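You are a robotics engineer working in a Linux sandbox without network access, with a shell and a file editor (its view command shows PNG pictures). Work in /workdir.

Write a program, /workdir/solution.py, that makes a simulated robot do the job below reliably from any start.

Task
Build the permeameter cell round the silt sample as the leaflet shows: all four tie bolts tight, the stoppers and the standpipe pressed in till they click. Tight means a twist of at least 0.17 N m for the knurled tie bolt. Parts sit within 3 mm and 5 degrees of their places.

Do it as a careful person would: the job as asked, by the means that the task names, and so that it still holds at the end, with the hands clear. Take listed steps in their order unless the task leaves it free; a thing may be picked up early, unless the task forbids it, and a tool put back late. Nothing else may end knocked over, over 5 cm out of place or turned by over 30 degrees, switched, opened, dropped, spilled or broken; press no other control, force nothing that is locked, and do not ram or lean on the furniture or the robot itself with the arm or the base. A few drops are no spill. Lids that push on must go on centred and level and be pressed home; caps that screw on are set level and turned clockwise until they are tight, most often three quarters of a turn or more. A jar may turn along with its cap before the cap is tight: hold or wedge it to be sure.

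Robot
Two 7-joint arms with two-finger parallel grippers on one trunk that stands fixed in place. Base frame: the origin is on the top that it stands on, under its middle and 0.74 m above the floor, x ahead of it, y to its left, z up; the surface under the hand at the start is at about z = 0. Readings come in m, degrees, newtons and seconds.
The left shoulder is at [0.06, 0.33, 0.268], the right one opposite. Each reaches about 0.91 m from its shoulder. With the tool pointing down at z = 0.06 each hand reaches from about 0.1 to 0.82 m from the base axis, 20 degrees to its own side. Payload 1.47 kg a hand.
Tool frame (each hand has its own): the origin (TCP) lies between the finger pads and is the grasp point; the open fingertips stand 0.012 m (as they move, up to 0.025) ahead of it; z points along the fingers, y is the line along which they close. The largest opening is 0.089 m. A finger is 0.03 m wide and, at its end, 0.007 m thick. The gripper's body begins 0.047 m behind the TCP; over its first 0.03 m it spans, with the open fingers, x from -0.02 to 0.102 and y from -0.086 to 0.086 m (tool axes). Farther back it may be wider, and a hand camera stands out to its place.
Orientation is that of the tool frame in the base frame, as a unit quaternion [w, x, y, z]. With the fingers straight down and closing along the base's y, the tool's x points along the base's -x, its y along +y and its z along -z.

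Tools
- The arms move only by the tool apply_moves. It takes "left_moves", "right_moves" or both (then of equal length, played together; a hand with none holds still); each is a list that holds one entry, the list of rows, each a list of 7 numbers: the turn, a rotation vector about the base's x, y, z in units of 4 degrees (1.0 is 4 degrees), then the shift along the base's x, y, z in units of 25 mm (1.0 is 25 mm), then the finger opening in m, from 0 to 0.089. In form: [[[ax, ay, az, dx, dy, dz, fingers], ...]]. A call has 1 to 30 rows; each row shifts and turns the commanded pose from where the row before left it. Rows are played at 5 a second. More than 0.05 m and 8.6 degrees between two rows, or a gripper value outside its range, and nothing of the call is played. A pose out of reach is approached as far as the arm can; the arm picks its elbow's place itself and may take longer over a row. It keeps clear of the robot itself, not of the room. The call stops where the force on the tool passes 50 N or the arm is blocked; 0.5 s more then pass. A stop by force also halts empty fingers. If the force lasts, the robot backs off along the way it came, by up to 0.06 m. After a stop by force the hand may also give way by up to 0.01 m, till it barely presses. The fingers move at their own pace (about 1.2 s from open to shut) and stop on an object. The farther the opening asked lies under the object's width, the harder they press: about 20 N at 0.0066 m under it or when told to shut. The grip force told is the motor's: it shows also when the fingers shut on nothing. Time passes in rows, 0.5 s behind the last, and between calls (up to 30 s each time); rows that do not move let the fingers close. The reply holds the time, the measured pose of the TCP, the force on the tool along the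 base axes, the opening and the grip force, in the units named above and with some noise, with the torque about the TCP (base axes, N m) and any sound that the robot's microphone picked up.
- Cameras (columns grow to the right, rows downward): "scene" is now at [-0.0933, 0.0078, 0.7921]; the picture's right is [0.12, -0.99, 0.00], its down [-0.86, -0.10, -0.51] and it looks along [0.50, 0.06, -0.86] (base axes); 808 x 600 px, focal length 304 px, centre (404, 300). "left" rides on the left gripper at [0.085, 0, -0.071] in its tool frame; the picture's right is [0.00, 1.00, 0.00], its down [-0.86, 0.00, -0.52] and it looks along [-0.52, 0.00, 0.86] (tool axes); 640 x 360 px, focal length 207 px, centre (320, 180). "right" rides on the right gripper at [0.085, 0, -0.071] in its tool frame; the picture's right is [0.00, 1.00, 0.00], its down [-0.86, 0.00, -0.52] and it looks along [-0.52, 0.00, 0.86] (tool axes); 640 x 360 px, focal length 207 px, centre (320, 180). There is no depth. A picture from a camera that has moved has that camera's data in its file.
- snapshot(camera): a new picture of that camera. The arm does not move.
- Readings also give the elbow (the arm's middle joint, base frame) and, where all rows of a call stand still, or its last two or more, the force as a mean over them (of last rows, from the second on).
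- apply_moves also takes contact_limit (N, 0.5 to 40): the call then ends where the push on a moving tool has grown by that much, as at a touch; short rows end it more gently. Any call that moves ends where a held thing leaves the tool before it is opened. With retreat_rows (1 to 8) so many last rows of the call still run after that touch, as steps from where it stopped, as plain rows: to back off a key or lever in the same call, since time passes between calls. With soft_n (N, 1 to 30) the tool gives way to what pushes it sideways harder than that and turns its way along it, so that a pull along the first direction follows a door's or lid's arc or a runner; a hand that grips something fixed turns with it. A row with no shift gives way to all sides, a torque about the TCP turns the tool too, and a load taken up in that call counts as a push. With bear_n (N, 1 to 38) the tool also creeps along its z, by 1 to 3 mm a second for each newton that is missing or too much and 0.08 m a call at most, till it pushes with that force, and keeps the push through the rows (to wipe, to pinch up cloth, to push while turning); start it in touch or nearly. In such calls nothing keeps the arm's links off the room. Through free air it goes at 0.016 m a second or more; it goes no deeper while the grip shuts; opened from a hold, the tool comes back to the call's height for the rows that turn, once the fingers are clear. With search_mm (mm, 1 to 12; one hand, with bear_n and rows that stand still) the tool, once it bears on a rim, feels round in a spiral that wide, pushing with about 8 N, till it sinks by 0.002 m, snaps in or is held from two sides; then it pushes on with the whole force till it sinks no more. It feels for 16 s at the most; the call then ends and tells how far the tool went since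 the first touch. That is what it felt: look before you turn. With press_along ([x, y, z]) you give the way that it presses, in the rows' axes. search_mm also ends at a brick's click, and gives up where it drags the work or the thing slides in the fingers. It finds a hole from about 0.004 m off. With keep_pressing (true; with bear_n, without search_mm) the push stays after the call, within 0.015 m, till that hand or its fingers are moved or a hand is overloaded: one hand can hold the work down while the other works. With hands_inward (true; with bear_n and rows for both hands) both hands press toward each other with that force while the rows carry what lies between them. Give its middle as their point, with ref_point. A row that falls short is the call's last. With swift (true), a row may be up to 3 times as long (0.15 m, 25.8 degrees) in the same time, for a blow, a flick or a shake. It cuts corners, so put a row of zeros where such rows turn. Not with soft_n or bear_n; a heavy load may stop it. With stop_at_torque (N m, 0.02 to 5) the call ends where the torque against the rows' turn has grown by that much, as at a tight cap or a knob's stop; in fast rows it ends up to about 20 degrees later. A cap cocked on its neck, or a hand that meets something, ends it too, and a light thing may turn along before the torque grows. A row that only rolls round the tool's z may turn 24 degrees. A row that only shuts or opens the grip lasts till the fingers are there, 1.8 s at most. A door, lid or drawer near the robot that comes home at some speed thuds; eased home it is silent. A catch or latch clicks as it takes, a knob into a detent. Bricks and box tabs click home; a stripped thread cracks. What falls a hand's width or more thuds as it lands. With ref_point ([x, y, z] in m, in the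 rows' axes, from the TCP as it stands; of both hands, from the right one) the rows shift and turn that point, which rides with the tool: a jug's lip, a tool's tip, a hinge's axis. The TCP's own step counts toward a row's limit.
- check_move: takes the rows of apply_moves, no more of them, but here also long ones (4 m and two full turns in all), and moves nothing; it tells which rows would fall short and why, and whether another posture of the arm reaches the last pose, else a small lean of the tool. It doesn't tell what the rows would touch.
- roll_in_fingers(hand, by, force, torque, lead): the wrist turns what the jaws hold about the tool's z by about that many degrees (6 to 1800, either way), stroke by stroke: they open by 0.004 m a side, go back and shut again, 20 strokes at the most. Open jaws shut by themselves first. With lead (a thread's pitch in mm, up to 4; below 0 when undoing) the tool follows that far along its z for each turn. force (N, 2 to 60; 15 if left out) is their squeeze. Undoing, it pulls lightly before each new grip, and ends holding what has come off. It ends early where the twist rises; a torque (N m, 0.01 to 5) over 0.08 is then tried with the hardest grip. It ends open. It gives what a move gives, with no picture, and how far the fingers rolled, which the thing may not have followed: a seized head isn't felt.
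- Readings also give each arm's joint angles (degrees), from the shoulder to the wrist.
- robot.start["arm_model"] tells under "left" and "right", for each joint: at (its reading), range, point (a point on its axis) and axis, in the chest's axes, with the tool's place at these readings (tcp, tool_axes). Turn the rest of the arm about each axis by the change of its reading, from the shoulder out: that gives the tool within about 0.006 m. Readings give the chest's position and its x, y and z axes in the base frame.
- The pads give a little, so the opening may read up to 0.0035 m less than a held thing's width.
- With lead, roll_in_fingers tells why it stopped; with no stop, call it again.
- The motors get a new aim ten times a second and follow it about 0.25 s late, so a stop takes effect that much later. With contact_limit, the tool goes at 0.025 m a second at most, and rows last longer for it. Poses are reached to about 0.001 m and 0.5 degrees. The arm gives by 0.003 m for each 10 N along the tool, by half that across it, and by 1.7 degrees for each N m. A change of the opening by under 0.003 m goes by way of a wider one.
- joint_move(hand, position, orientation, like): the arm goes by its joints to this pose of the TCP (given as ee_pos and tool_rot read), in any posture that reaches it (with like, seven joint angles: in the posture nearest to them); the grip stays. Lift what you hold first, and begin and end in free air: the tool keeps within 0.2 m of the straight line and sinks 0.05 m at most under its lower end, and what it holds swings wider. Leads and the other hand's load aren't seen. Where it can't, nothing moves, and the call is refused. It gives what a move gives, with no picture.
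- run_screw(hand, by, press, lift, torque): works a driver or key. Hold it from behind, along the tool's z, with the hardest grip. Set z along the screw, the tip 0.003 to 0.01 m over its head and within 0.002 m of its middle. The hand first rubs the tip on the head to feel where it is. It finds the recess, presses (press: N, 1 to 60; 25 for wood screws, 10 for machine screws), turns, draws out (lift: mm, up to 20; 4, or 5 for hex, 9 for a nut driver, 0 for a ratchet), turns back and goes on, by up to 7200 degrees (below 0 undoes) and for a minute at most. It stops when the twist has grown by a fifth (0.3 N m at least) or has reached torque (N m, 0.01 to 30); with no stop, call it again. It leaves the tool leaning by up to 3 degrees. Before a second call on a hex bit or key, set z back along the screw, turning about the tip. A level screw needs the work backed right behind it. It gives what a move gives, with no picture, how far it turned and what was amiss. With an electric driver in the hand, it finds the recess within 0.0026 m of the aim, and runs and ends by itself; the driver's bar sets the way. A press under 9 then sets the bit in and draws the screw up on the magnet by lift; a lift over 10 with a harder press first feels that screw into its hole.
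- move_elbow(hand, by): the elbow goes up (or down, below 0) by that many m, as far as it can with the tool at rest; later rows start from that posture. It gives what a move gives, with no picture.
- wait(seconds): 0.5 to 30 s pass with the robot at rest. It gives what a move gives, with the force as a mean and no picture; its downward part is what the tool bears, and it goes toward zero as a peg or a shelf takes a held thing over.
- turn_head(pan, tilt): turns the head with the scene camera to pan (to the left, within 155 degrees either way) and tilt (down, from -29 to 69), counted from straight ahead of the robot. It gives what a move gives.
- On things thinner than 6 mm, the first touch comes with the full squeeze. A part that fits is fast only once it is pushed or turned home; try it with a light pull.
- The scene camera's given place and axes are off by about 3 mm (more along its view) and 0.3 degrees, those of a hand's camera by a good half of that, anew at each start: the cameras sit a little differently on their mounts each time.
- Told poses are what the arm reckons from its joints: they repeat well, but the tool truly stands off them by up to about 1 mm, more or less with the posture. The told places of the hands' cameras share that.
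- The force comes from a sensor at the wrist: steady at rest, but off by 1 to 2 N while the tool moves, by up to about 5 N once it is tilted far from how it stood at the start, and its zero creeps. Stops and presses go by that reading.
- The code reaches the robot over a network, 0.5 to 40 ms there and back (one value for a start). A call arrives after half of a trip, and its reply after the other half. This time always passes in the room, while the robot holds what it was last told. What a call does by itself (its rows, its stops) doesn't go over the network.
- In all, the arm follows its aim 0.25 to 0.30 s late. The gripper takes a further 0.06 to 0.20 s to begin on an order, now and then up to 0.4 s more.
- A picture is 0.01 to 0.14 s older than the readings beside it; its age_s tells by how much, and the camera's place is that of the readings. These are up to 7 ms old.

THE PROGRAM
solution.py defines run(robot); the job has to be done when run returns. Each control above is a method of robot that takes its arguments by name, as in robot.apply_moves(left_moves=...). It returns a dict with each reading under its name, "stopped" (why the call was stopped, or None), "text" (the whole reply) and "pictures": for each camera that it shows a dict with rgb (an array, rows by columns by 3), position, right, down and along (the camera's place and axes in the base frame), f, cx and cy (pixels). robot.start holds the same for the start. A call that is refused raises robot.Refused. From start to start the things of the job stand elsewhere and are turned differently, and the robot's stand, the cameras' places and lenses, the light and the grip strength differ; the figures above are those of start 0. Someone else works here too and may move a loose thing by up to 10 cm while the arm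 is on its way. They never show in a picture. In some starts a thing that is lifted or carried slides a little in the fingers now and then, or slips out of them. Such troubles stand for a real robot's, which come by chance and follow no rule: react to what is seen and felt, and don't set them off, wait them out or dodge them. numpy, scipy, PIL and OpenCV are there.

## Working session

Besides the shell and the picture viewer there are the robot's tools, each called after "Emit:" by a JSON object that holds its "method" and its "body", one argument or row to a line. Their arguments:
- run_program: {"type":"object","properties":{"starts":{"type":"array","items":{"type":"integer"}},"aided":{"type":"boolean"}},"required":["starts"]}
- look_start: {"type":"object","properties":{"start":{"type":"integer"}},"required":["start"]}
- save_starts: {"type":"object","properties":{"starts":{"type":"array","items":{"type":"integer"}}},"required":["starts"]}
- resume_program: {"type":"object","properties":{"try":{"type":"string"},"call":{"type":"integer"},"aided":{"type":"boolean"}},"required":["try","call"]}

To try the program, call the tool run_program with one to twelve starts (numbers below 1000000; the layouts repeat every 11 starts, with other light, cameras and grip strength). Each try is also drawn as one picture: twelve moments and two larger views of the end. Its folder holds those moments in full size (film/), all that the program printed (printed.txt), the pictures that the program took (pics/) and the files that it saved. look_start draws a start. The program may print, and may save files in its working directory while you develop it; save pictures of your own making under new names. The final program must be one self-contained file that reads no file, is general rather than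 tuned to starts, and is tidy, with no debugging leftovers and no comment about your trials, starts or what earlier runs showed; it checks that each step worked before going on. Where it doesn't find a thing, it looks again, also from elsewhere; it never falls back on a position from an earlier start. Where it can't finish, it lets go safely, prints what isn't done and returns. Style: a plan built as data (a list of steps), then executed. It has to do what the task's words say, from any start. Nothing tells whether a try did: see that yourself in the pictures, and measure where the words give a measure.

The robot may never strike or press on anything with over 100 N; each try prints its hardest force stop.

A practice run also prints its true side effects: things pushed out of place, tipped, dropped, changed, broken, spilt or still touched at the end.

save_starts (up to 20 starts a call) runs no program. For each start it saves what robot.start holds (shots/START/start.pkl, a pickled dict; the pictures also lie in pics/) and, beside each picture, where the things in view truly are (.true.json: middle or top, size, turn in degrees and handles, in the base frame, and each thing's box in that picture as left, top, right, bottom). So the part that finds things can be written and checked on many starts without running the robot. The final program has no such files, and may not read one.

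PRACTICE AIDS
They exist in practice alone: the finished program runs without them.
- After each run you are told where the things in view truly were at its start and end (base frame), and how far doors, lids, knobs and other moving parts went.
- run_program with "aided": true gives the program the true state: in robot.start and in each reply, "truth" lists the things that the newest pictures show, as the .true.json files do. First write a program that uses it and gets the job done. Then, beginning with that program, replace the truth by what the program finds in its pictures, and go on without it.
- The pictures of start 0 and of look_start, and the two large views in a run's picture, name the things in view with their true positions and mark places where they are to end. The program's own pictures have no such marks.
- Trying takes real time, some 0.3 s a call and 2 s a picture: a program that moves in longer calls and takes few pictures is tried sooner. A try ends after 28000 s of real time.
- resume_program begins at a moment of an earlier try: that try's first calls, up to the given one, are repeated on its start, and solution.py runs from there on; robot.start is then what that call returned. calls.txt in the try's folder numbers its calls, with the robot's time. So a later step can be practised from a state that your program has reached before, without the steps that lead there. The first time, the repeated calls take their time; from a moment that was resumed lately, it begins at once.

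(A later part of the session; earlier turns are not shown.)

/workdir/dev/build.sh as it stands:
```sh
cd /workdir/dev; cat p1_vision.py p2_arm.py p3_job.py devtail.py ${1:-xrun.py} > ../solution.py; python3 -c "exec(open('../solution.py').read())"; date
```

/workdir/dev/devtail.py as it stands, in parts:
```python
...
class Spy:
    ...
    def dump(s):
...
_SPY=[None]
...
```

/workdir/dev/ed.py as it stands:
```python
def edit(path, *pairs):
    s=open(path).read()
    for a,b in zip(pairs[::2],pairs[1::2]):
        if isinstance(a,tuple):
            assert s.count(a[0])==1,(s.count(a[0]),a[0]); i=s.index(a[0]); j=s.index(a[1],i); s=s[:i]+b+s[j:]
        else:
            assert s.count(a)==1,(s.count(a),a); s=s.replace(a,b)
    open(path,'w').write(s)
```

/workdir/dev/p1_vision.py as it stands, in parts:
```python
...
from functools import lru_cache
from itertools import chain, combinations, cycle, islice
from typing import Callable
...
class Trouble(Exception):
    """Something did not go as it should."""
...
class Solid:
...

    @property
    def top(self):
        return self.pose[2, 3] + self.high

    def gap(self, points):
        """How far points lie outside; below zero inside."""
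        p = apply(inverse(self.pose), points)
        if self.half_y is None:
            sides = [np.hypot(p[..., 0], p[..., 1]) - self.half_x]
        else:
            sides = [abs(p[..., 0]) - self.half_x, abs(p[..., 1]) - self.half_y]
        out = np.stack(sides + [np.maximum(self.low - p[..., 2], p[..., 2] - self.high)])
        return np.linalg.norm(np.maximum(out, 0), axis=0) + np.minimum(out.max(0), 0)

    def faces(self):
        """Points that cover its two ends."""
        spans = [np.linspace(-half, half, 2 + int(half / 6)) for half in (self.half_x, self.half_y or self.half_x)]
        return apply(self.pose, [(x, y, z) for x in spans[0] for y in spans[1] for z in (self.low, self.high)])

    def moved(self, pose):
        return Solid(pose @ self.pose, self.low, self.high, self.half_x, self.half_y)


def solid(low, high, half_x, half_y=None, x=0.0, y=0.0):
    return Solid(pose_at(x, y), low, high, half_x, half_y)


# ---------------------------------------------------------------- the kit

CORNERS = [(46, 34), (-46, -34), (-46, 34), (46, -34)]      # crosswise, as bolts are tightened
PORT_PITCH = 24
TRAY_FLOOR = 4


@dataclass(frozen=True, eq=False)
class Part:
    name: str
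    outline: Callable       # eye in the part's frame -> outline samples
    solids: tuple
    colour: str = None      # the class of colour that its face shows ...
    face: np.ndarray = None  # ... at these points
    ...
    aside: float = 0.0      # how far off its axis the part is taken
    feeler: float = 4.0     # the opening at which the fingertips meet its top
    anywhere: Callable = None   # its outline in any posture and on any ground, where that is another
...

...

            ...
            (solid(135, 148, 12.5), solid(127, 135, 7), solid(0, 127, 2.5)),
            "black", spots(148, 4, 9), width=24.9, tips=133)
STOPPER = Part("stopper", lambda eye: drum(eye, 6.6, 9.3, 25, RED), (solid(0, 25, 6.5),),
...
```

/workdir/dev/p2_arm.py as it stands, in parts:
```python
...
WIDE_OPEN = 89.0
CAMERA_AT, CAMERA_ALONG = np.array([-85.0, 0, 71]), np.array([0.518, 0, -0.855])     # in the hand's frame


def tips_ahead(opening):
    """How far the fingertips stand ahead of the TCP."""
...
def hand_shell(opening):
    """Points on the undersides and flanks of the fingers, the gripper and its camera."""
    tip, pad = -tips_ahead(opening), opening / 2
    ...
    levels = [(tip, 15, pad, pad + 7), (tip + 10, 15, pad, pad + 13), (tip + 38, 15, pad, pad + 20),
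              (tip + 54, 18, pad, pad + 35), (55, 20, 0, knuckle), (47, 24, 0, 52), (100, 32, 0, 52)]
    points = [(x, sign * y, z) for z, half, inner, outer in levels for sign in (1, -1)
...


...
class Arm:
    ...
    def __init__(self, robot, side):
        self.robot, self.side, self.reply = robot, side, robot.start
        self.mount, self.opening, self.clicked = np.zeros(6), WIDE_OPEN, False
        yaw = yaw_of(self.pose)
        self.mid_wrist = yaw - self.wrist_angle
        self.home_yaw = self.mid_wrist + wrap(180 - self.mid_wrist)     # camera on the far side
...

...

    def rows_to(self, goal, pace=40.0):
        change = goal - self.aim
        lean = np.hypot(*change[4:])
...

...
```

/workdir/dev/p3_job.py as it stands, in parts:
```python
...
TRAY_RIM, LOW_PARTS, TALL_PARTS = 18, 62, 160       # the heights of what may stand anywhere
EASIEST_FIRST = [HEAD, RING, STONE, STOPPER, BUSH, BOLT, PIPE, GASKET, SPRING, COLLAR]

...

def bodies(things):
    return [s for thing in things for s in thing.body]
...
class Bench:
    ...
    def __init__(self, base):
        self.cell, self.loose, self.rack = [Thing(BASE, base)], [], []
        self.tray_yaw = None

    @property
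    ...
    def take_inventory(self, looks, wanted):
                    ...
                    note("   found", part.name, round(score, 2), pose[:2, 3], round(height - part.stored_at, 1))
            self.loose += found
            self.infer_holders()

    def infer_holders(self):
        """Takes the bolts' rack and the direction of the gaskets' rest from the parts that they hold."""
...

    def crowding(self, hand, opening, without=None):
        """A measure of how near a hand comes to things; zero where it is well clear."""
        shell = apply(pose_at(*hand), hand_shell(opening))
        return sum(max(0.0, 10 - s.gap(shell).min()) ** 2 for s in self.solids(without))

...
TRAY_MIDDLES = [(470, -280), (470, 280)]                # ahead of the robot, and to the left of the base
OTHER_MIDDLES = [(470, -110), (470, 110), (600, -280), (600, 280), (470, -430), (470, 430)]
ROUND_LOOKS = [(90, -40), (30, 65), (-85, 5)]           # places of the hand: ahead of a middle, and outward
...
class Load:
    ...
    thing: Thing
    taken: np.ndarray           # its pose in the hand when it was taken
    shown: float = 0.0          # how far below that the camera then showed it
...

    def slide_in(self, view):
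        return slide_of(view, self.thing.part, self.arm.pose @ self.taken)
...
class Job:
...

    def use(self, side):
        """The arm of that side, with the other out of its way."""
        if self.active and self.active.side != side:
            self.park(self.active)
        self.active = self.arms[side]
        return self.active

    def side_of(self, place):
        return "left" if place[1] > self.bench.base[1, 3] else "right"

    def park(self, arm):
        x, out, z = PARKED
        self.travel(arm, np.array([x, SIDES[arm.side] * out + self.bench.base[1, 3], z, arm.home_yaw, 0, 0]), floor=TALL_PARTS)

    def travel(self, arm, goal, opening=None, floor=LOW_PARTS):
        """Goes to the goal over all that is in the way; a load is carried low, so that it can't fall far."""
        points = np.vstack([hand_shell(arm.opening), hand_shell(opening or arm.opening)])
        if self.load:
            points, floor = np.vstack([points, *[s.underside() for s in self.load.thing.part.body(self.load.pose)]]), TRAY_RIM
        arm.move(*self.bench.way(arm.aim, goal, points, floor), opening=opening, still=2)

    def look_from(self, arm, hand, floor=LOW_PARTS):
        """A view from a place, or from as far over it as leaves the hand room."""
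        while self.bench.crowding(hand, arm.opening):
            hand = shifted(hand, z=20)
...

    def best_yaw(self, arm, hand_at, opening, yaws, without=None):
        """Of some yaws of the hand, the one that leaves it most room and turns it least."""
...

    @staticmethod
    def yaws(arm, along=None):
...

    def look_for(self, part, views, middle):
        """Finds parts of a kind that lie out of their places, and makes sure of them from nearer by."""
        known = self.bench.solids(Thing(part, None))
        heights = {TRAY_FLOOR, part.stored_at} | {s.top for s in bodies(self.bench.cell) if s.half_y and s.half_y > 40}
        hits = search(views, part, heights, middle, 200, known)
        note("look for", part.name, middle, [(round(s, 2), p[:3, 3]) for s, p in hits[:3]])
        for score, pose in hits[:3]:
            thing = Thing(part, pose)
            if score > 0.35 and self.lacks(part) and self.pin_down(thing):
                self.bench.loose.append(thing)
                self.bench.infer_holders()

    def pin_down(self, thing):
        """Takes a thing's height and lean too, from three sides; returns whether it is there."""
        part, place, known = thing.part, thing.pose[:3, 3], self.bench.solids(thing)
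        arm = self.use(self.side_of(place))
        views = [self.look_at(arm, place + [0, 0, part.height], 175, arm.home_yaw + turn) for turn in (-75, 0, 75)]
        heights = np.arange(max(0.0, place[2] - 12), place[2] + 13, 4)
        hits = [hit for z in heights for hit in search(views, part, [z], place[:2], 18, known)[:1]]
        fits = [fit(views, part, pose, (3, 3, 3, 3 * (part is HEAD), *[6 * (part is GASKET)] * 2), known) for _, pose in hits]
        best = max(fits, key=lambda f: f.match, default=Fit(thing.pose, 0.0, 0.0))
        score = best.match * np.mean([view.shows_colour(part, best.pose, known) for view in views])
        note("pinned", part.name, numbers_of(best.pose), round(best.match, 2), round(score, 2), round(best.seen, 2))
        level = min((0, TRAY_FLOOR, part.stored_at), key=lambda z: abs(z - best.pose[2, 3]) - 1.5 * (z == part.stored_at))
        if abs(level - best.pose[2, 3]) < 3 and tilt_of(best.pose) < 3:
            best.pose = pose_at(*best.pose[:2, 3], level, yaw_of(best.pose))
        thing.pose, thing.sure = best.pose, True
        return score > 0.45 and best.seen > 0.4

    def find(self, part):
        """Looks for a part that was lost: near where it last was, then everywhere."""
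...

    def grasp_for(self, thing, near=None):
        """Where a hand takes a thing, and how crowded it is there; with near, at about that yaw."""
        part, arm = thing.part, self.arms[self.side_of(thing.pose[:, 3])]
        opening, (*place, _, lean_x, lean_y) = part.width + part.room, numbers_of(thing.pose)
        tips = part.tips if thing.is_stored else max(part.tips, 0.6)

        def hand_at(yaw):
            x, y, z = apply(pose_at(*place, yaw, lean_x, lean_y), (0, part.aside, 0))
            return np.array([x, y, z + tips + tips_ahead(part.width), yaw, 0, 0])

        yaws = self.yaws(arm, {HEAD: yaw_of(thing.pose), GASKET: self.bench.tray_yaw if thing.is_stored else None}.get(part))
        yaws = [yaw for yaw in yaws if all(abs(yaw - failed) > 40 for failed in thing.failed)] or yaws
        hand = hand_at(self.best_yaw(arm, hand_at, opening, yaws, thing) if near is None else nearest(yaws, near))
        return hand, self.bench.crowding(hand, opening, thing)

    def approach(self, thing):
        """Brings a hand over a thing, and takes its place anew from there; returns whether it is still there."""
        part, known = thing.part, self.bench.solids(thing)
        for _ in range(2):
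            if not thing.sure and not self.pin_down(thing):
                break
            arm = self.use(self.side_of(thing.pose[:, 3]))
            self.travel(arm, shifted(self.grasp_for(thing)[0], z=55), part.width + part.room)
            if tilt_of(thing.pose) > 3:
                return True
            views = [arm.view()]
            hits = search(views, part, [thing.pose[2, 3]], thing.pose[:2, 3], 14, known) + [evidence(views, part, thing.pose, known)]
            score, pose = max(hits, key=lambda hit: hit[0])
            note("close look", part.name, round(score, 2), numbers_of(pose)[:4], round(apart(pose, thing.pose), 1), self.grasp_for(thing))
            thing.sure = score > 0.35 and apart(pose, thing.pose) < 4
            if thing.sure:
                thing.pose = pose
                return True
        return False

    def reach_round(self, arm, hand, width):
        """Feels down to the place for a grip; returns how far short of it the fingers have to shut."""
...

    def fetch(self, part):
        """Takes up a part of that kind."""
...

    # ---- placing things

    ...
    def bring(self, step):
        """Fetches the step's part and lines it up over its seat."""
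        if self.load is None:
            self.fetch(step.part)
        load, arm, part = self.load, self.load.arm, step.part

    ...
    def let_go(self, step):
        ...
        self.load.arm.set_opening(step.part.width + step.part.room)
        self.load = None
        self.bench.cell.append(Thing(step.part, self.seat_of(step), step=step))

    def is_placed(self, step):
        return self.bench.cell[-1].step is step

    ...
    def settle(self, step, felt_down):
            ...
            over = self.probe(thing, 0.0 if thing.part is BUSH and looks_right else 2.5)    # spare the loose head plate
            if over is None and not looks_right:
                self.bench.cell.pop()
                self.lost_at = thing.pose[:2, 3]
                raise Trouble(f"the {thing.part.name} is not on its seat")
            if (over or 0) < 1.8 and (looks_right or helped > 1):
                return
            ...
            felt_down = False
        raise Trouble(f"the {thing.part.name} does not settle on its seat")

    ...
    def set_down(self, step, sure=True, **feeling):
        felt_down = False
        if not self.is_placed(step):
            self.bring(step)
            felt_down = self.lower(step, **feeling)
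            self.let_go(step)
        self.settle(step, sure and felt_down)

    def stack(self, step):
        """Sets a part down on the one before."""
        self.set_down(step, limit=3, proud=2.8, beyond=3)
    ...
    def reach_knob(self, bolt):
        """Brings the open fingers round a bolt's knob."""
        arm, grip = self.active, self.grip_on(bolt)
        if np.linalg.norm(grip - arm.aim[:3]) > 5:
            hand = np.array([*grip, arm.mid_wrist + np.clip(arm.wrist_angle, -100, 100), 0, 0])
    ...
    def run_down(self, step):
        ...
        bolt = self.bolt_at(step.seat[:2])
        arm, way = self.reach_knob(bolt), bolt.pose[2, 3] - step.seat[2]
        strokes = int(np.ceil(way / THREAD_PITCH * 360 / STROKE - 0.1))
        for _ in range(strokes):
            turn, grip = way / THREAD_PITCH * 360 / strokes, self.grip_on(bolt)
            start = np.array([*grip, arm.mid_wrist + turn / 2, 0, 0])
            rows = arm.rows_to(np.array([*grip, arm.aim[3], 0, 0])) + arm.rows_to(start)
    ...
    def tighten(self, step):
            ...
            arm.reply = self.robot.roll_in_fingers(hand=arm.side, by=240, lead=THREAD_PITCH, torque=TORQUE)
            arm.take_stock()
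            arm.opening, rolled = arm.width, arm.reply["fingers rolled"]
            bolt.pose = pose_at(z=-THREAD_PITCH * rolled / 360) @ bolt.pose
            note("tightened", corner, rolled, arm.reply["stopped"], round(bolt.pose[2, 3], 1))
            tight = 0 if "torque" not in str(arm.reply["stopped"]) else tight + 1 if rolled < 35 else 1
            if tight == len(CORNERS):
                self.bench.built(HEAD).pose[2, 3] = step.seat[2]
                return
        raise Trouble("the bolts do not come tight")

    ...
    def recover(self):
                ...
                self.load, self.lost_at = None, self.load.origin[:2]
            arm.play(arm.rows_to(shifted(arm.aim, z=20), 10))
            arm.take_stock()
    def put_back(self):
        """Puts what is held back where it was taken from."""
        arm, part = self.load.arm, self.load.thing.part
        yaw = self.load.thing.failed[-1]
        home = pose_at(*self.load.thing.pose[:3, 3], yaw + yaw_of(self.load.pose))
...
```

```bash
cd /workdir/dev; cp p2_arm.py p2_v19.py; cat > e1.py <<'E'
from ed import edit
edit('p1_vision.py',
'''        return self.pose[2, 3] + self.high

''','''        x, y, z, origin = self.pose[2]
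        return origin + z * self.high + np.hypot(x * self.half_x, y * (self.half_y or self.half_x))

''',
'''    feeler: float = 4.0 ''','''    lean: float = 0.0       # how far the hand leans as it takes it
    feeler: float = 4.0 ''',
'width=24.9, tips=133)','width=24.9, tips=133, lean=12)',
'from itertools import chain, combinations, cycle, islice','from itertools import chain, combinations, cycle, islice, product')

edit('p2_arm.py',
'''CAMERA_AT, CAMERA_ALONG = np.array([-85.0, 0, 71]), np.array([0.518, 0, -0.855])     # in the hand's frame
''','''CAMERA_AT, CAMERA_ALONG = np.array([-85.0, 0, 71]), np.array([0.518, 0, -0.855])     # in the hand's frame
WRIST_AT = (0, 0, 250)
EASY_REACH = (330, 620)         # how far out from its shoulder an arm works at ease
''',
'''    """Points on the undersides and flanks of the fingers, the gripper and its camera."""''',
'''    """Points on the undersides and flanks of the fingers, the gripper, its camera and the wrist."""''',
'''(47, 24, 0, 52), (100, 32, 0, 52)]''','''(47, 24, 0, 52), (100, 32, 0, 52),
              (165, 45, 0, 45), (220, 60, 0, 60)]''',
'''        self.mount, self.opening, self.clicked = np.zeros(6), WIDE_OPEN, False
''','''        self.mount, self.opening, self.clicked = np.zeros(6), WIDE_OPEN, False
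        self.shoulder = 1000 * np.array(robot.start["arm_model"][side]["point"][0][:2])
''',
'''    def rows_to(self, goal, pace=40.0):
''','''    @property
    def is_wound(self):
        """Whether the elbow, which wanders as the arm works, has left its place over the line to the hand."""
        return abs(self.reading("joint angles")[2]) > 30 or abs(self.reading("joint angles")[4]) > 45

    def strain(self, hand):
        """The level step that would bring the wrist of a hand within easy reach."""
        out = apply(pose_at(*hand), WRIST_AT)[:2] - self.shoulder
        return out * (np.clip(np.linalg.norm(out), *EASY_REACH) / np.linalg.norm(out) - 1)

    def unwind(self, place):
        """Goes by the joints to a place, with the hand at its home yaw and the elbow over the line to it."""
        _, shoulder, upper, elbow, lower, wrist, _ = self.reading("joint angles")
        turn = -bearing(place, *self.shoulder)
        like = [turn, shoulder * np.cos(np.radians(upper)), 0, elbow, 0, wrist * np.cos(np.radians(lower)), turn]
        tool = Rotation.from_matrix(pose_at(yaw=self.home_yaw)[:3, :3] * [-1, 1, -1])
        self.reply = self.robot.joint_move(hand=self.side, position=(place / 1000).tolist(),
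                                           orientation=np.roll(tool.as_quat(), 1).tolist(), like=np.array(like).tolist())
        self.take_stock()

    def rows_to(self, goal, pace=40.0):
''')

edit('p3_job.py',
'''EASIEST_FIRST =''','''LEAFLET = Solid(pose_at(288, lean_y=-32) @ pose_at(x=-100), -100, 280, 100, 700)      # the room left to its stand
EASIEST_FIRST =''',
('''    @property
    def is_stored(self):''','def bodies(things):'),
'''    @property
    def middle(self):
        return self.part.middle(self.pose)

    @property
    def is_askew(self):
        return tilt_of(self.pose) > 3

    @property
    def is_stored(self):
        return abs(self.pose[2, 3] - self.part.stored_at) < 2.5 and not self.is_askew

    @property
    def opening(self):
        """How far the fingers open round it."""
        return self.part.width + self.part.room + 6 * self.is_askew

    def hand_on(self, yaw):
        """The hand that takes it at a yaw.

        A round part that is askew is taken from straight above, by its level diameter; a gasket then by its highest point.
        """
        part, (*place, _, lean_x, lean_y) = self.part, numbers_of(self.pose)
        if self.is_askew and part is not HEAD:
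            uphill = self.pose[:3, :2] @ self.pose[2, :2] / np.linalg.norm(self.pose[2, :2])
            tips = pose_at(*self.middle + (part.aside or -7) * uphill - [0, 0, 7], yaw)
        else:
            height = part.tips if self.is_stored else max(part.tips, 0.6)
            tips = pose_at(*place, yaw, lean_x, lean_y) @ pose_at(y=part.aside, z=height, lean_y=part.lean)
        return numbers_of(tips @ pose_at(z=tips_ahead(part.width)), yaw)

    def skew(self, yaw):
        """How far from square on it the fingers of that hand would shut."""
        if not self.is_askew or self.part is HEAD:
            return 0.0
        off = yaw - bearing(self.pose[:2, 2])
        return wrap(off + 90, 180) if self.part.aside else wrap(off, 180) * np.linalg.norm(self.pose[:2, 2])


''',
'''        self.tray_yaw = None
''','''        self.tray_yaw, self.homes = None, []        # homes: each part that was found in a tray, with its place there
''',
'''            self.loose += found
''','''            self.loose += found
            if all(other is not part for other, _ in self.homes):
                self.homes += [(part, thing.pose[:2, 3]) for thing in found]
''',
'''    def crowding(self, hand, opening, without=None):
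''','''    def is_vacant(self, middles, without=None):
        """Whether a part's middle can be at some points, beside all that is known."""
        others = [thing.middle for thing in self.cell + self.loose if thing is not without]
        return np.all([LEAFLET.gap(middles) > 5] + [s.gap(middles) > -4 for s in self.solids(without)]
                      + [np.linalg.norm(middles - other, axis=-1) > 12 for other in others], axis=0)

    def resting_places(self, part, around):
        """Where a part may have come to rest: round a point on the bench or in a tray, or on the cell."""
        places = [grid(around, 171, {2, max(2, part.stored_at - 2)}, 3)]
        for s in bodies(self.cell) if apart(pose_at(*around), self.base) < 240 else ():
            top = grid(s.pose[:2, 3], np.hypot(s.half_x, s.half_y or 0), [s.top], 3)
            places.append(top[s.gap(top) < 1])
        places = np.vstack(places)
        return places[self.is_vacant(places + [0, 0, min(part.radius, part.height / 2)], Thing(part, None))]

    def free_spots(self, part):
        """Places on the floor of the trays that have room for a part."""
        spots = [place for other, place in self.homes if other.stored_at == TRAY_FLOOR and other.radius > part.radius - 8]
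        return [spot for spot in spots if all(s.gap([*spot, 12]) > part.radius + 10 for s in self.solids())]

    def crowding(self, hand, opening, without=None):
''',
'''** 2 for s in self.solids(without))''','''** 2 for s in [*self.solids(without), LEAFLET])''',
'(470, -430), (470, 430)]','(470, -390), (470, 390)]',
('''    taken: np.ndarray ''','    def slide_in(self, view):'),
'''    grasp: np.ndarray           # where the hand took it
    taken: np.ndarray           # its pose in the hand then
    shown: float = 0.0          # how far below that the camera then showed it
    slid: float = 0.0           # how far it has slid down since

    @property
    def pose(self):
        return self.taken @ pose_at(z=-self.slid)

    @property
    def origin(self):
        return (self.arm.pose @ self.pose)[:3, 3]

    @property
    def points(self):
        return np.vstack([s.faces() for s in self.thing.part.body(self.pose)])

    @property
    def righting_lean(self):
        """How far the hand must lean for the part to fall onto its foot when it is let go."""
        part, tilt = self.thing.part, np.degrees(np.arctan2(self.pose[0, 2], self.pose[2, 2]))
        safe = np.degrees(np.arctan2(2 * part.radius, part.height)) - 22
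        tilt -= 180 * (part.reversible and tilt > 72)
        return np.clip(np.clip(tilt, -safe, safe) - tilt, -30, 65)

    def is_held(self):
        fits = abs(self.arm.width - self.thing.part.width) < (9 if self.thing.is_askew else 2.5)
        return fits and self.arm.reading("gripper_force") > 3

''',
('''    def use(self, side):''','    def park(self, arm):'),
'''    def use(self, side):
        """The arm of that side, at ease and with the other out of its way."""
        if self.active and self.active.side != side:
            self.park(self.active)
        self.active = self.arms[side]
        self.ease(self.active)
        return self.active

    def ease(self, arm):
        """Unwinds an arm, if it needs that, well over all things."""
        if arm.is_wound:
            top = max(TALL_PARTS, *(s.top for s in self.bench.solids()))
            arm.move(shifted(arm.aim, z=max(0.0, top + 85 - arm.aim[2])))
            arm.unwind(arm.aim[:3] + [*arm.strain(arm.aim * [1, 1, 1, 1, 0, 0]), 0])

    def side_of(self, place):
        return "left" if place[1] > self.bench.base[1, 3] else "right"

    def side_for(self, thing):
        """The side that a thing is taken from: its own, or near the cell that of its tray."""
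        home = next((place for part, place in self.bench.homes if part is thing.part), thing.middle[:2])
        return self.side_of(0.8 * thing.middle[:2] + 0.2 * home)

''',
'''            points, floor = np.vstack([points, *[s.underside() for s in self.load.thing.part.body(self.load.pose)]]), TRAY_RIM
''','''            points, floor = np.vstack([points, self.load.points]), TRAY_RIM
''',
'''        """A view from a place, or from as far over it as leaves the hand room."""
''','''        """A view from a place, or from as near it as leaves the hand reach and room."""
        hand = shifted(hand, *arm.strain(hand))
''',
('''    def best_yaw(self, arm, hand_at''','''    @staticmethod'''),
'''    def awkwardness(self, arm, hand, opening, without=None):
        """A measure of how little room and reach a hand has at a place, and of how far it is turned."""
        strain = np.linalg.norm(arm.strain(hand))
        return self.bench.crowding(hand, opening, without) + 2 * strain + abs(hand[3] - arm.home_yaw - 5) / 100

    def best_yaw(self, arm, hand_at, opening, yaws, without=None):
        return min(yaws, key=lambda yaw: self.awkwardness(arm, hand_at(yaw), opening, without))

''',
('''    def look_for(self, part, views, middle):''','''    def find(self, part):'''),
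'''    def look_for(self, part, views, middle):
        """Finds parts of a kind that lie out of their places, and makes sure of them from nearer by."""
        stranger, tried = Thing(part, None), []
        hits = find_astray(views, part, self.bench.resting_places(part, middle), self.bench.solids(stranger))
        note("look for", part.name, middle, [(round(s, 2), part.middle(p), round(tilt_of(p))) for s, p in hits[:4]])
        for thing in (Thing(part, pose) for score, pose in hits if score > 0.33):
            is_new = all(np.linalg.norm(thing.middle - other) > 15 for other in tried)
            if self.lacks(part) and len(tried) < 3 and is_new and self.bench.is_vacant(thing.middle, stranger):
                tried.append(thing.middle)
                if self.pin_down(thing):
                    self.bench.loose.append(thing)
                    self.bench.infer_holders()

    def pin_down(self, thing):
        """Takes a thing's height and lean too, from three sides; returns whether it is there."""
        part, known, half = thing.part, self.bench.solids(thing), [0, 0, thing.part.height / 2]
        arm = self.use(self.side_for(thing))
        views = [self.look_at(arm, thing.middle + half, 175, arm.home_yaw + turn) for turn in (-75, 0, 75)]
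        foot = np.maximum(thing.middle - half, [-np.inf, -np.inf, 0])
        hits = find_astray(views, part, grid(foot, 12, np.arange(max(0.0, foot[2] - 24), foot[2] + 8, 3), 3), known)
        note("pinned", part.name, [(round(s, 2), part.middle(p), round(tilt_of(p))) for s, p in hits[:3]])
        for score, pose in hits:
            if score > 0.45 and self.bench.is_vacant(part.middle(pose), thing):
                thing.pose, thing.sure = levelled(views, part, pose, known), True
                return True
        return False

''',
('''    def grasp_for(self, thing, near=None):''','''    def reach_round(self'''),
'''    def grasp_for(self, thing, near=None):
        """Where a hand takes a thing, and how awkward that is; with near, at about that yaw."""
        arm = self.arms[self.side_for(thing)]

        def cost(yaw):
            failures = sum(abs(yaw - failed) < 40 for failed in thing.failed)
            return self.awkwardness(arm, thing.hand_on(yaw), thing.opening, thing) + thing.skew(yaw) ** 2 / 3 + 150 * failures

        yaws = self.yaws(arm, {HEAD: yaw_of(thing.pose), GASKET: self.bench.tray_yaw if thing.is_stored else None}.get(thing.part))
        yaw = min(yaws, key=cost) if near is None else nearest(yaws, near)
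        return thing.hand_on(yaw), cost(yaw)

    def approach(self, thing):
        """Brings a hand over a thing, and takes its place anew from there; returns whether it is still there."""
        known = self.bench.solids(thing)
        for _ in range(2):
            if not thing.sure and not self.pin_down(thing):
                break
            arm = self.use(self.side_for(thing))
            self.travel(arm, shifted(self.grasp_for(thing)[0], z=55), thing.opening)
            if thing.is_askew:
                return True
            views, part = [arm.view()], thing.part if thing.is_stored else thing.part.astray
            hits = search(views, part, [thing.pose[2, 3]], thing.pose[:2, 3], 14, known) + [evidence(views, part, thing.pose, known)]
            score, pose = max(hits, key=lambda hit: hit[0])
            note("close look", part.name, round(score, 2), numbers_of(pose)[:4], round(apart(pose, thing.pose), 1), self.grasp_for(thing))
            thing.sure = score > 0.35 and apart(pose, thing.pose) < 4
            if thing.sure:
                thing.pose = pose
                return True
        return False

''',
('''    def fetch(self, part):''','''    # ---- placing things'''),
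'''    def pose_in_hand(self, arm, thing):
        """A thing's pose between fingers that have shut on it, which centres it and sets it straight."""
        if thing.is_askew:
            return inverse(arm.pose) @ thing.pose
        numbers = numbers_of(thing.pose)
        numbers[3] = self.bench.tray_yaw if thing.part is RING and self.bench.tray_yaw is not None else arm.aim[3]
        x, _, z, yaw, _, lean = numbers_of(inverse(arm.pose) @ pose_at(*numbers))
        return pose_at(x, -thing.part.aside, z, yaw, 0, lean)

    def take_up(self, part):
        """Takes up a part of that kind as it lies."""
        self.find(part)
        thing = min(self.bench.lying(part), key=lambda t: (len(t.failed), round(self.grasp_for(t)[1] / 20), apart(t.pose, self.bench.base)))
        if not self.approach(thing):
            self.bench.loose.remove(thing)
            self.lost_at = thing.middle[:2]
            raise Trouble(f"the {part.name} is not where it was")
        arm = self.active
        grasp = self.grasp_for(thing, arm.aim[3])[0]
        free = max(s.top for s in thing.body) + tips_ahead(part.width) - grasp[2]       # the length in the fingers
        thing.sure, thing.failed = False, (*thing.failed, grasp[3])
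        arm.align(shifted(grasp, z=min(free + 8, 55)), (0, 0, 0))
        if self.reach_round(arm, grasp, part.width) > (9 if thing.is_askew else min(6, free - 2)):
            raise Trouble(f"the fingers met something on their way round the {part.name}")
        arm.set_opening(part.width - part.squeeze)
        load = Load(arm, thing, arm.aim.copy(), self.pose_in_hand(arm, thing))
        if not load.is_held():
            arm.set_opening(thing.opening)
            raise Trouble(f"the fingers did not get the {part.name}")
        self.load = load
        self.bench.loose.remove(thing)
        load.shown = 0.0 if thing.is_askew else load.slide_in(arm.view())
        note("taken", numbers_of(load.taken), arm.width, "shown", round(load.shown, 1))
        arm.move(shifted(arm.aim, z=25), pace=10)

    def set_right(self):
        """Lets a load that is askew fall onto its foot on a free spot."""
        load, arm, thing = self.load, self.load.arm, self.load.thing
        points, spots = np.vstack([hand_shell(arm.opening), load.points]), self.bench.free_spots(thing.part)
        if not spots:
            raise Trouble(f"there is no room to set the {thing.part.name} right")

        def hand_at(spot, yaw):
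            turn = pose_at(yaw=yaw) @ pose_at(lean_y=load.righting_lean)
            height = TRAY_FLOOR - apply(turn, points)[:, 2].min()
            return numbers_of(pose_at(*spot - thing.part.middle(turn @ load.pose)[:2], height) @ turn, yaw)

        spot, yaw = min(product(spots, self.yaws(arm)), key=lambda choice: self.awkwardness(arm, hand_at(*choice), thing.opening))
        note("set right", spot, yaw, load.righting_lean, hand_at(spot, yaw), self.awkwardness(arm, hand_at(spot, yaw), thing.opening))
        self.travel(arm, shifted(hand_at(spot, yaw), z=12))
        self.check_load()
        arm.feel(50, 4)
        arm.play(arm.rows_at_rest(6, thing.opening))
        self.load = None
        self.bench.loose.append(Thing(thing.part, pose_at(*spot, TRAY_FLOOR), sure=False))

    def fetch(self, part):
        """Gets a part of that kind upright in a hand."""
        for _ in range(4):
            if self.load is None:
                self.take_up(part)
            if not self.load.thing.is_askew:
                return
            self.set_right()
        raise Trouble(f"the {part.name} does not stay upright")

''',
'''        if self.load is None:
            self.fetch(step.part)
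''','''        self.fetch(step.part)
''',
'''    def is_placed(self, step):
''','''    def strike_off(self):
        """Counts the part last let go as lost."""
        self.lost_at = self.bench.cell.pop().pose[:2, 3]

    def is_placed(self, step):
''',
'''            if over is None and not looks_right:
                self.bench.cell.pop()
                self.lost_at = thing.pose[:2, 3]
                raise Trouble(f"the {thing.part.name} is not on its seat")
''','''            if over is None and not looks_right:
                break
''',
'''        raise Trouble(f"the {thing.part.name} does not settle on its seat")''',
'''        self.strike_off()
        raise Trouble(f"the {thing.part.name} is not on its seat")''',
'''        self.bring(step)
        self.lower(step, limit=2.5, proud=12, beyond=3)
        self.let_go(step)
''','''        if not self.is_placed(step):
            self.bring(step)
            self.lower(step, limit=2.5, proud=12, beyond=3)
            self.let_go(step)
        elif self.probe(self.bench.cell[-1]) is None:
            self.strike_off()
            raise Trouble("the bolt is not in its socket")
''',
'''                self.bench.cell.pop()
                self.lost_at = thing.pose[:2, 3]
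            if over is None or over''','''                self.strike_off()
            if over is None or over''',
'''        arm, grip = self.active, self.grip_on(bolt)
        if np.linalg.norm(grip - arm.aim[:3]) > 5:''','''        arm, grip = self.use(self.active.side), self.grip_on(bolt)
        if np.linalg.norm(grip - arm.aim[:3]) > 4:''',
'''        arm, way = self.reach_knob(bolt), bolt.pose[2, 3] - step.seat[2]
''','''        way = bolt.pose[2, 3] - step.seat[2]
''',
'''            turn, grip = way / THREAD_PITCH * 360 / strokes, self.grip_on(bolt)
''','''            arm, turn, grip = self.reach_knob(bolt), way / THREAD_PITCH * 360 / strokes, self.grip_on(bolt)
''',
('''            arm.take_stock()
            if self.load and not self.load.is_held():''','''            arm.play(arm.rows_to(shifted(arm.aim, z=20), 10))'''),
'''            arm.take_stock()
            arm.play(arm.rows_at_rest(4))
            if self.load and not self.load.is_held():
                place, source = self.load.origin[:2], self.load.thing.middle[:2]
                self.let_go(self.todo[0])
                if apart(pose_at(*place), self.bench.cell[-1].pose) > 15:      # else it may have dropped onto its seat
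                    self.strike_off()
                    self.lost_at = 0.75 * place + 0.25 * source
''',
('''        arm, part = self.load.arm, self.load.thing.part
        yaw = self.load.thing.failed[-1]''','''        self.load = None

    def attempt'''),
'''        arm, thing = self.load.arm, self.load.thing
        self.travel(arm, shifted(self.load.grasp, z=thing.part.height))
        arm.feel(thing.part.height + 2, 3)
        arm.set_opening(thing.opening)
''')
E
python3 e1.py && sh build.sh
```

```text
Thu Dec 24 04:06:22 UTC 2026
```

```bash
cd /workdir/dev; cat > e2.py <<'E'
from ed import edit
edit('p3_job.py',
'''        self.tray_yaw, self.homes = None, []        # homes: each part that was found in a tray, with its place there
''','''        self.tray_yaw, self.homes = None, []        # homes: the things as they were first found in the trays
''',
'''            if all(other is not part for other, _ in self.homes):
                self.homes += [(part, thing.pose[:2, 3]) for thing in found]
''','''            if all(home.part is not part for home in self.homes):
                self.homes += map(replace, found)
''',
('''        """Places on the floor of the trays''','''    def crowding('''),
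'''        """Poses on the floor of the trays that parts have left, and that have room for this one."""
        spots = [home.pose for home in self.homes if home.part.stored_at == TRAY_FLOOR and home.part.radius > part.radius - 8]
        return [spot for spot in spots if all(s.gap(apply(spot, (0, 0, 8))) > min(part.radius + 8, 50) for s in self.solids())]

''',
'''        home = next((place for part, place in self.bench.homes if part is thing.part), thing.middle[:2])
        return self.side_of(0.8 * thing.middle[:2] + 0.2 * home)''',
'''        home = next((home for home in self.bench.homes if home.part is thing.part), thing)
        return self.side_of(0.8 * thing.middle + 0.2 * home.middle)''',
('''        part, known, half = thing.part''','''        note("pinned"'''),
'''        part, known = thing.part, self.bench.solids(thing)
        arm = self.use(self.side_for(thing))
        views = [self.look_at(arm, thing.middle + [0, 0, part.height / 2], 175, arm.home_yaw + turn) for turn in (-75, 0, 75)]
        foot = max(0.0, thing.middle[2] - part.height / 2)
        hits = find_astray(views, part, grid(thing.middle, 12, np.arange(max(0.0, foot - 24), foot + 8, 3), 3), known)
''',
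('''        points, spots = np.vstack([hand_shell(arm.opening), load.points])''','''        self.check_load()
        arm.feel(50, 4)'''),
'''        points = np.vstack([hand_shell(arm.opening), load.points])

        def hand_at(spot, yaw):
            turn = pose_at(yaw=yaw) @ pose_at(lean_y=load.righting_lean)
            height = TRAY_FLOOR - apply(turn, points)[:, 2].min()
            return numbers_of(pose_at(*spot[:2, 3] - thing.part.middle(turn @ load.pose)[:2], height) @ turn, yaw)

        choices = [(spot, hand_at(spot, yaw)) for spot in self.bench.free_spots(thing.part)
                   for yaw in self.yaws(arm, yaw_of(spot) if thing.part is HEAD else None)]
        if not choices:
            raise Trouble(f"there is no room to set the {thing.part.name} right")
        spot, hand = min(choices, key=lambda choice: self.awkwardness(arm, choice[1], thing.opening))
        note("set right", spot[:2, 3], load.righting_lean, hand, self.awkwardness(arm, hand, thing.opening))
        self.travel(arm, shifted(hand, z=12))
''',
'Thing(thing.part, pose_at(*spot, TRAY_FLOOR), sure=False)','Thing(thing.part, spot, sure=False)')
edit('p1_vision.py',', islice, product',', islice')
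E
python3 e2.py
cat > x9.py <<'E'

P_DROP, LAST = 0.6, 'start bolt 2'
class Dropper(Job):
    def travel(self, arm, goal, opening=None, floor=LOW_PARTS):
        step=self.todo[0] if self.todo else None
        if self.load and not self.load.thing.is_askew and step not in self.tried and PLAN.index(step)<10:
            self.tried.append(step)
            if self.rng.random()<P_DROP:
                pts=np.vstack([hand_shell(arm.opening),self.load.points])
                rows=[r for g in self.bench.way(arm.aim,goal,pts,TRAY_RIM) for r in arm.rows_to(g)]
                k=self.rng.integers(1,max(2,len(rows)-1)); rows=rows[:k+3]; w=step.part.width+12
                for r in rows[k:]: r[6]=w/1000
                arm.opening=w; arm.play(rows); note('FORCED DROP',step.part.name,k)
                raise Trouble('forced drop')
        return Job.travel(self,arm,goal,opening,floor)
    def pin_down(self,thing):
        ok=Job.pin_down(self,thing); key=thing.part.name.split()[-1]
        T={str(t['centre']):t for l in self.robot.log[-6:] for t in l[3].get('truth',[]) if key in t['name']}
        T=sorted(T.values(),key=lambda t:np.linalg.norm(1000*np.array(t['centre'])-thing.middle))
        note('PIN',ok,thing.middle,round(tilt_of(thing.pose)),'true',T and (1000*np.array(T[0]['centre']),T[0].get('tilt')))
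        return ok
def run(robot):
    spy=_SPY[0]=Spy(robot); job=Dropper(spy); job.tried=[]
    job.rng=np.random.default_rng(int(np.asarray(robot.start['pictures']['scene']['rgb']).sum())%2**31)
    if LAST: job.todo=job.todo[:[s.words for s in PLAN].index(LAST)+1]
    try: job.carry_out()
    finally: spy.dump()
E
sh build.sh x9.py
```

```text
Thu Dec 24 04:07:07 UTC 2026
```

Emit:
{"method": "run_program", "body": {
  "starts": [22,30,38],
  "aided": true
}}

```text
start 22: the program ran to its end; ended at 1096 s after 560 calls; force stops 0; side effects: none; picture: runs/021_start22/film.png
truly, at the start (base frame, m): permeameter base middle [0.477, -0.078, 0.017], turned 107.0 degrees; porous stone middle [0.592, -0.291, 0.011], turned 85.0 degrees; rubber gasket middle [0.514, -0.285, 0.015], turned 85.0 degrees; sample ring middle [0.433, -0.278, 0.032], turned 85.0 degrees; porous stone middle [0.584, -0.395, 0.011], turned 85.0 degrees; rubber gasket middle [0.506, -0.389, 0.015], turned 85.0 degrees; cell spring middle [0.424, -0.382, 0.021], turned 85.0 degrees; cell collar middle [0.351, -0.324, 0.026], turned 85.0 degrees; cell head plate middle [0.583, 0.177, 0.023], turned 90.0 degrees; bolt bush middle [0.493, 0.096, 0.013], turned 90.0 degrees; bolt bush middle [0.493, 0.15, 0.013], turned 90.0 degrees; bolt bush middle [0.493, 0.204, 0.013], turned 90.0 degrees; bolt bush middle [0.493, 0.258, 0.013], turned 90.0 degrees; knurled tie bolt middle [0.359, 0.097, 0.078], turned 90.0 degrees; knurled tie bolt middle [0.359, 0.151, 0.078], turned 90.0 degrees; knurled tie bolt middle [0.359, 0.205, 0.078], turned 90.0 degrees
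truly, at the end (base frame, m): permeameter base middle [0.477, -0.078, 0.017], turned 107.0 degrees; porous stone middle [0.48, -0.087, 0.088], turned -33.0 degrees; rubber gasket middle [0.479, -0.087, 0.089], turned 0.0 degrees; sample ring middle [0.48, -0.088, 0.058], turned 113.0 degrees; rubber gasket middle [0.481, -0.087, 0.028], turned -63.0 degrees; cell collar middle [0.48, -0.088, 0.113], turned 10.0 degrees; cell head plate middle [0.481, -0.088, 0.149], turned -73.0 degrees; bolt bush middle [0.434, -0.054, 0.147], turned 67.0 degrees; bolt bush middle [0.526, -0.122, 0.147], turned 83.0 degrees; bolt bush middle [0.461, -0.143, 0.147], turned 156.0 degrees; bolt bush middle [0.5, -0.034, 0.147], turned 104.0 degrees; knurled tie bolt middle [0.358, 0.096, 0.078], turned 90.0 degrees; knurled tie bolt middle [0.434, -0.054, 0.101], turned 48.0 degrees; knurled tie bolt middle [0.526, -0.122, 0.101], turned 23.0 degrees; knurled tie bolt middle [0.359, 0.258, 0.078], turned 90.0 degrees; bleed stopper middle [0.432, 0.117, 0.021], turned 90.0 degrees
lay the lower stone: forced drop
lay the lower stone: the porous stone is not on its seat
put on the lower gasket: forced drop
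stand the sample ring: forced drop
lay the upper stone: the fingers met something on their way round the porous stone
put on the upper gasket: forced drop
stand the spring: forced drop
put on the collar: forced drop
put on the head plate: forced drop
The cell is built.

start 30: the program ran to its end; ended at 1314 s after 655 calls; force stops 0; side effects: none; picture: runs/021_start30/film.png
truly, at the start (base frame, m): permeameter base middle [0.453, -0.074, 0.017], turned 71.0 degrees; porous stone middle [0.588, -0.299, 0.011], turned 92.0 degrees; rubber gasket middle [0.51, -0.301, 0.015], turned 92.0 degrees; sample ring middle [0.428, -0.303, 0.032], turned 92.0 degrees; porous stone middle [0.591, -0.403, 0.011], turned 92.0 degrees; rubber gasket middle [0.513, -0.405, 0.015], turned 92.0 degrees; cell spring middle [0.431, -0.407, 0.021], turned 92.0 degrees; cell collar middle [0.352, -0.357, 0.026], turned 92.0 degrees; cell head plate middle [0.575, 0.265, 0.023], turned 89.0 degrees; bolt bush middle [0.483, 0.186, 0.013], turned 89.0 degrees; bolt bush middle [0.484, 0.24, 0.013], turned 89.0 degrees; bolt bush middle [0.485, 0.294, 0.013], turned 89.0 degrees; bolt bush middle [0.487, 0.348, 0.013], turned 89.0 degrees; knurled tie bolt middle [0.349, 0.189, 0.078], turned 89.0 degrees; knurled tie bolt middle [0.35, 0.243, 0.078], turned 89.0 degrees; knurled tie bolt middle [0.351, 0.297, 0.078], turned 89.0 degrees
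truly, at the end (base frame, m): permeameter base middle [0.453, -0.074, 0.017], turned 71.0 degrees; rubber gasket middle [0.449, -0.084, 0.028], turned 82.0 degrees; sample ring middle [0.449, -0.084, 0.058], turned 65.0 degrees; rubber gasket middle [0.449, -0.083, 0.089], turned 55.0 degrees; cell collar middle [0.45, -0.084, 0.113], turned 10.0 degrees; cell head plate middle [0.451, -0.084, 0.149], turned 71.0 degrees; bolt bush middle [0.467, -0.139, 0.147], turned 49.0 degrees; bolt bush middle [0.433, -0.03, 0.147], turned 50.0 degrees; bolt bush middle [0.498, -0.052, 0.147], turned 94.0 degrees; bolt bush middle [0.404, -0.116, 0.147], turned 88.0 degrees; knurled tie bolt middle [0.467, -0.139, 0.101], turned -26.0 degrees; knurled tie bolt middle [0.432, -0.03, 0.101], turned -24.0 degrees; knurled tie bolt middle [0.351, 0.297, 0.078], turned 89.0 degrees; knurled tie bolt middle [0.352, 0.351, 0.078], turned 89.0 degrees; bleed stopper middle [0.423, 0.208, 0.021], turned 89.0 degrees; bleed stopper middle [0.425, 0.268, 0.021], turned 89.0 degrees
lay the lower stone: forced drop
stand the sample ring: forced drop
stand the sample ring: the right hand did not arrive (stopped in row 7 (right hand): the held thing left the tool; the commanded pose is now the measured one)
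lay the upper stone: forced drop
put on the upper gasket: forced drop
stand the spring: forced drop
put on the collar: forced drop
put on the head plate: forced drop
The cell is built.

start 38: the program ran to its end; ended at 2902 s after 1144 calls; force stops 0; side effects: none; picture: runs/021_start38/film.png
truly, at the start (base frame, m): permeameter base middle [0.473, 0.179, 0.017], turned 102.0 degrees; porous stone middle [0.577, -0.027, 0.011], turned 91.0 degrees; rubber gasket middle [0.499, -0.028, 0.015], turned 91.0 degrees; sample ring middle [0.417, -0.029, 0.032], turned 91.0 degrees; porous stone middle [0.578, -0.131, 0.011], turned 91.0 degrees; rubber gasket middle [0.5, -0.132, 0.015], turned 91.0 degrees; cell spring middle [0.418, -0.133, 0.021], turned 91.0 degrees; cell collar middle [0.339, -0.082, 0.026], turned 91.0 degrees; cell head plate middle [0.567, 0.419, 0.023], turned 91.0 degrees; bolt bush middle [0.478, 0.336, 0.013], turned 91.0 degrees; bolt bush middle [0.477, 0.39, 0.013], turned 91.0 degrees; bolt bush middle [0.476, 0.444, 0.013], turned 91.0 degrees; bolt bush middle [0.475, 0.498, 0.013], turned 91.0 degrees; knurled tie bolt middle [0.344, 0.334, 0.078], turned 91.0 degrees; knurled tie bolt middle [0.343, 0.388, 0.078], turned 91.0 degrees; knurled tie bolt middle [0.342, 0.442, 0.078], turned 91.0 degrees
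truly, at the end (base frame, m): permeameter base middle [0.473, 0.179, 0.017], turned 102.0 degrees; rubber gasket middle [0.476, 0.168, 0.028], turned -31.0 degrees; sample ring middle [0.474, 0.168, 0.058], turned 102.0 degrees; porous stone middle [0.475, 0.167, 0.088], turned -54.0 degrees; rubber gasket middle [0.475, 0.168, 0.089], turned -82.0 degrees; cell spring middle [0.474, 0.12, 0.042], turned 4.0 degrees; cell collar middle [0.407, 0.069, 0.032], turned 101.0 degrees; cell head plate middle [0.612, -0.121, 0.028], turned 104.0 degrees; bolt bush middle [0.48, 0.336, 0.013], turned 91.0 degrees; bolt bush middle [0.479, 0.389, 0.013], turned 91.0 degrees; bolt bush middle [0.478, 0.444, 0.013], turned 91.0 degrees; bolt bush middle [0.477, 0.498, 0.013], turned 91.0 degrees; knurled tie bolt middle [0.345, 0.332, 0.078], turned 92.0 degrees; knurled tie bolt middle [0.345, 0.387, 0.078], turned 92.0 degrees; knurled tie bolt middle [0.344, 0.441, 0.078], turned 91.0 degrees; knurled tie bolt middle [0.343, 0.495, 0.078], turned 105.0 degrees
lay the lower stone: forced drop
put on the lower gasket: forced drop
lay the upper stone: forced drop
put on the upper gasket: forced drop
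stand the spring: forced drop
put on the collar: forced drop
put on the collar: no cell collar is to be seen
put on the collar: the cell collar is not where it was
put on the collar: no cell collar is to be seen
put on the collar: no cell collar is to be seen
Not done: put on the collar, put on the head plate, set in bush 1, set in bush 2, set in bush 3, set in bush 4, put in bolt 1, start bolt 1, put in bolt 2, start bolt 2
```

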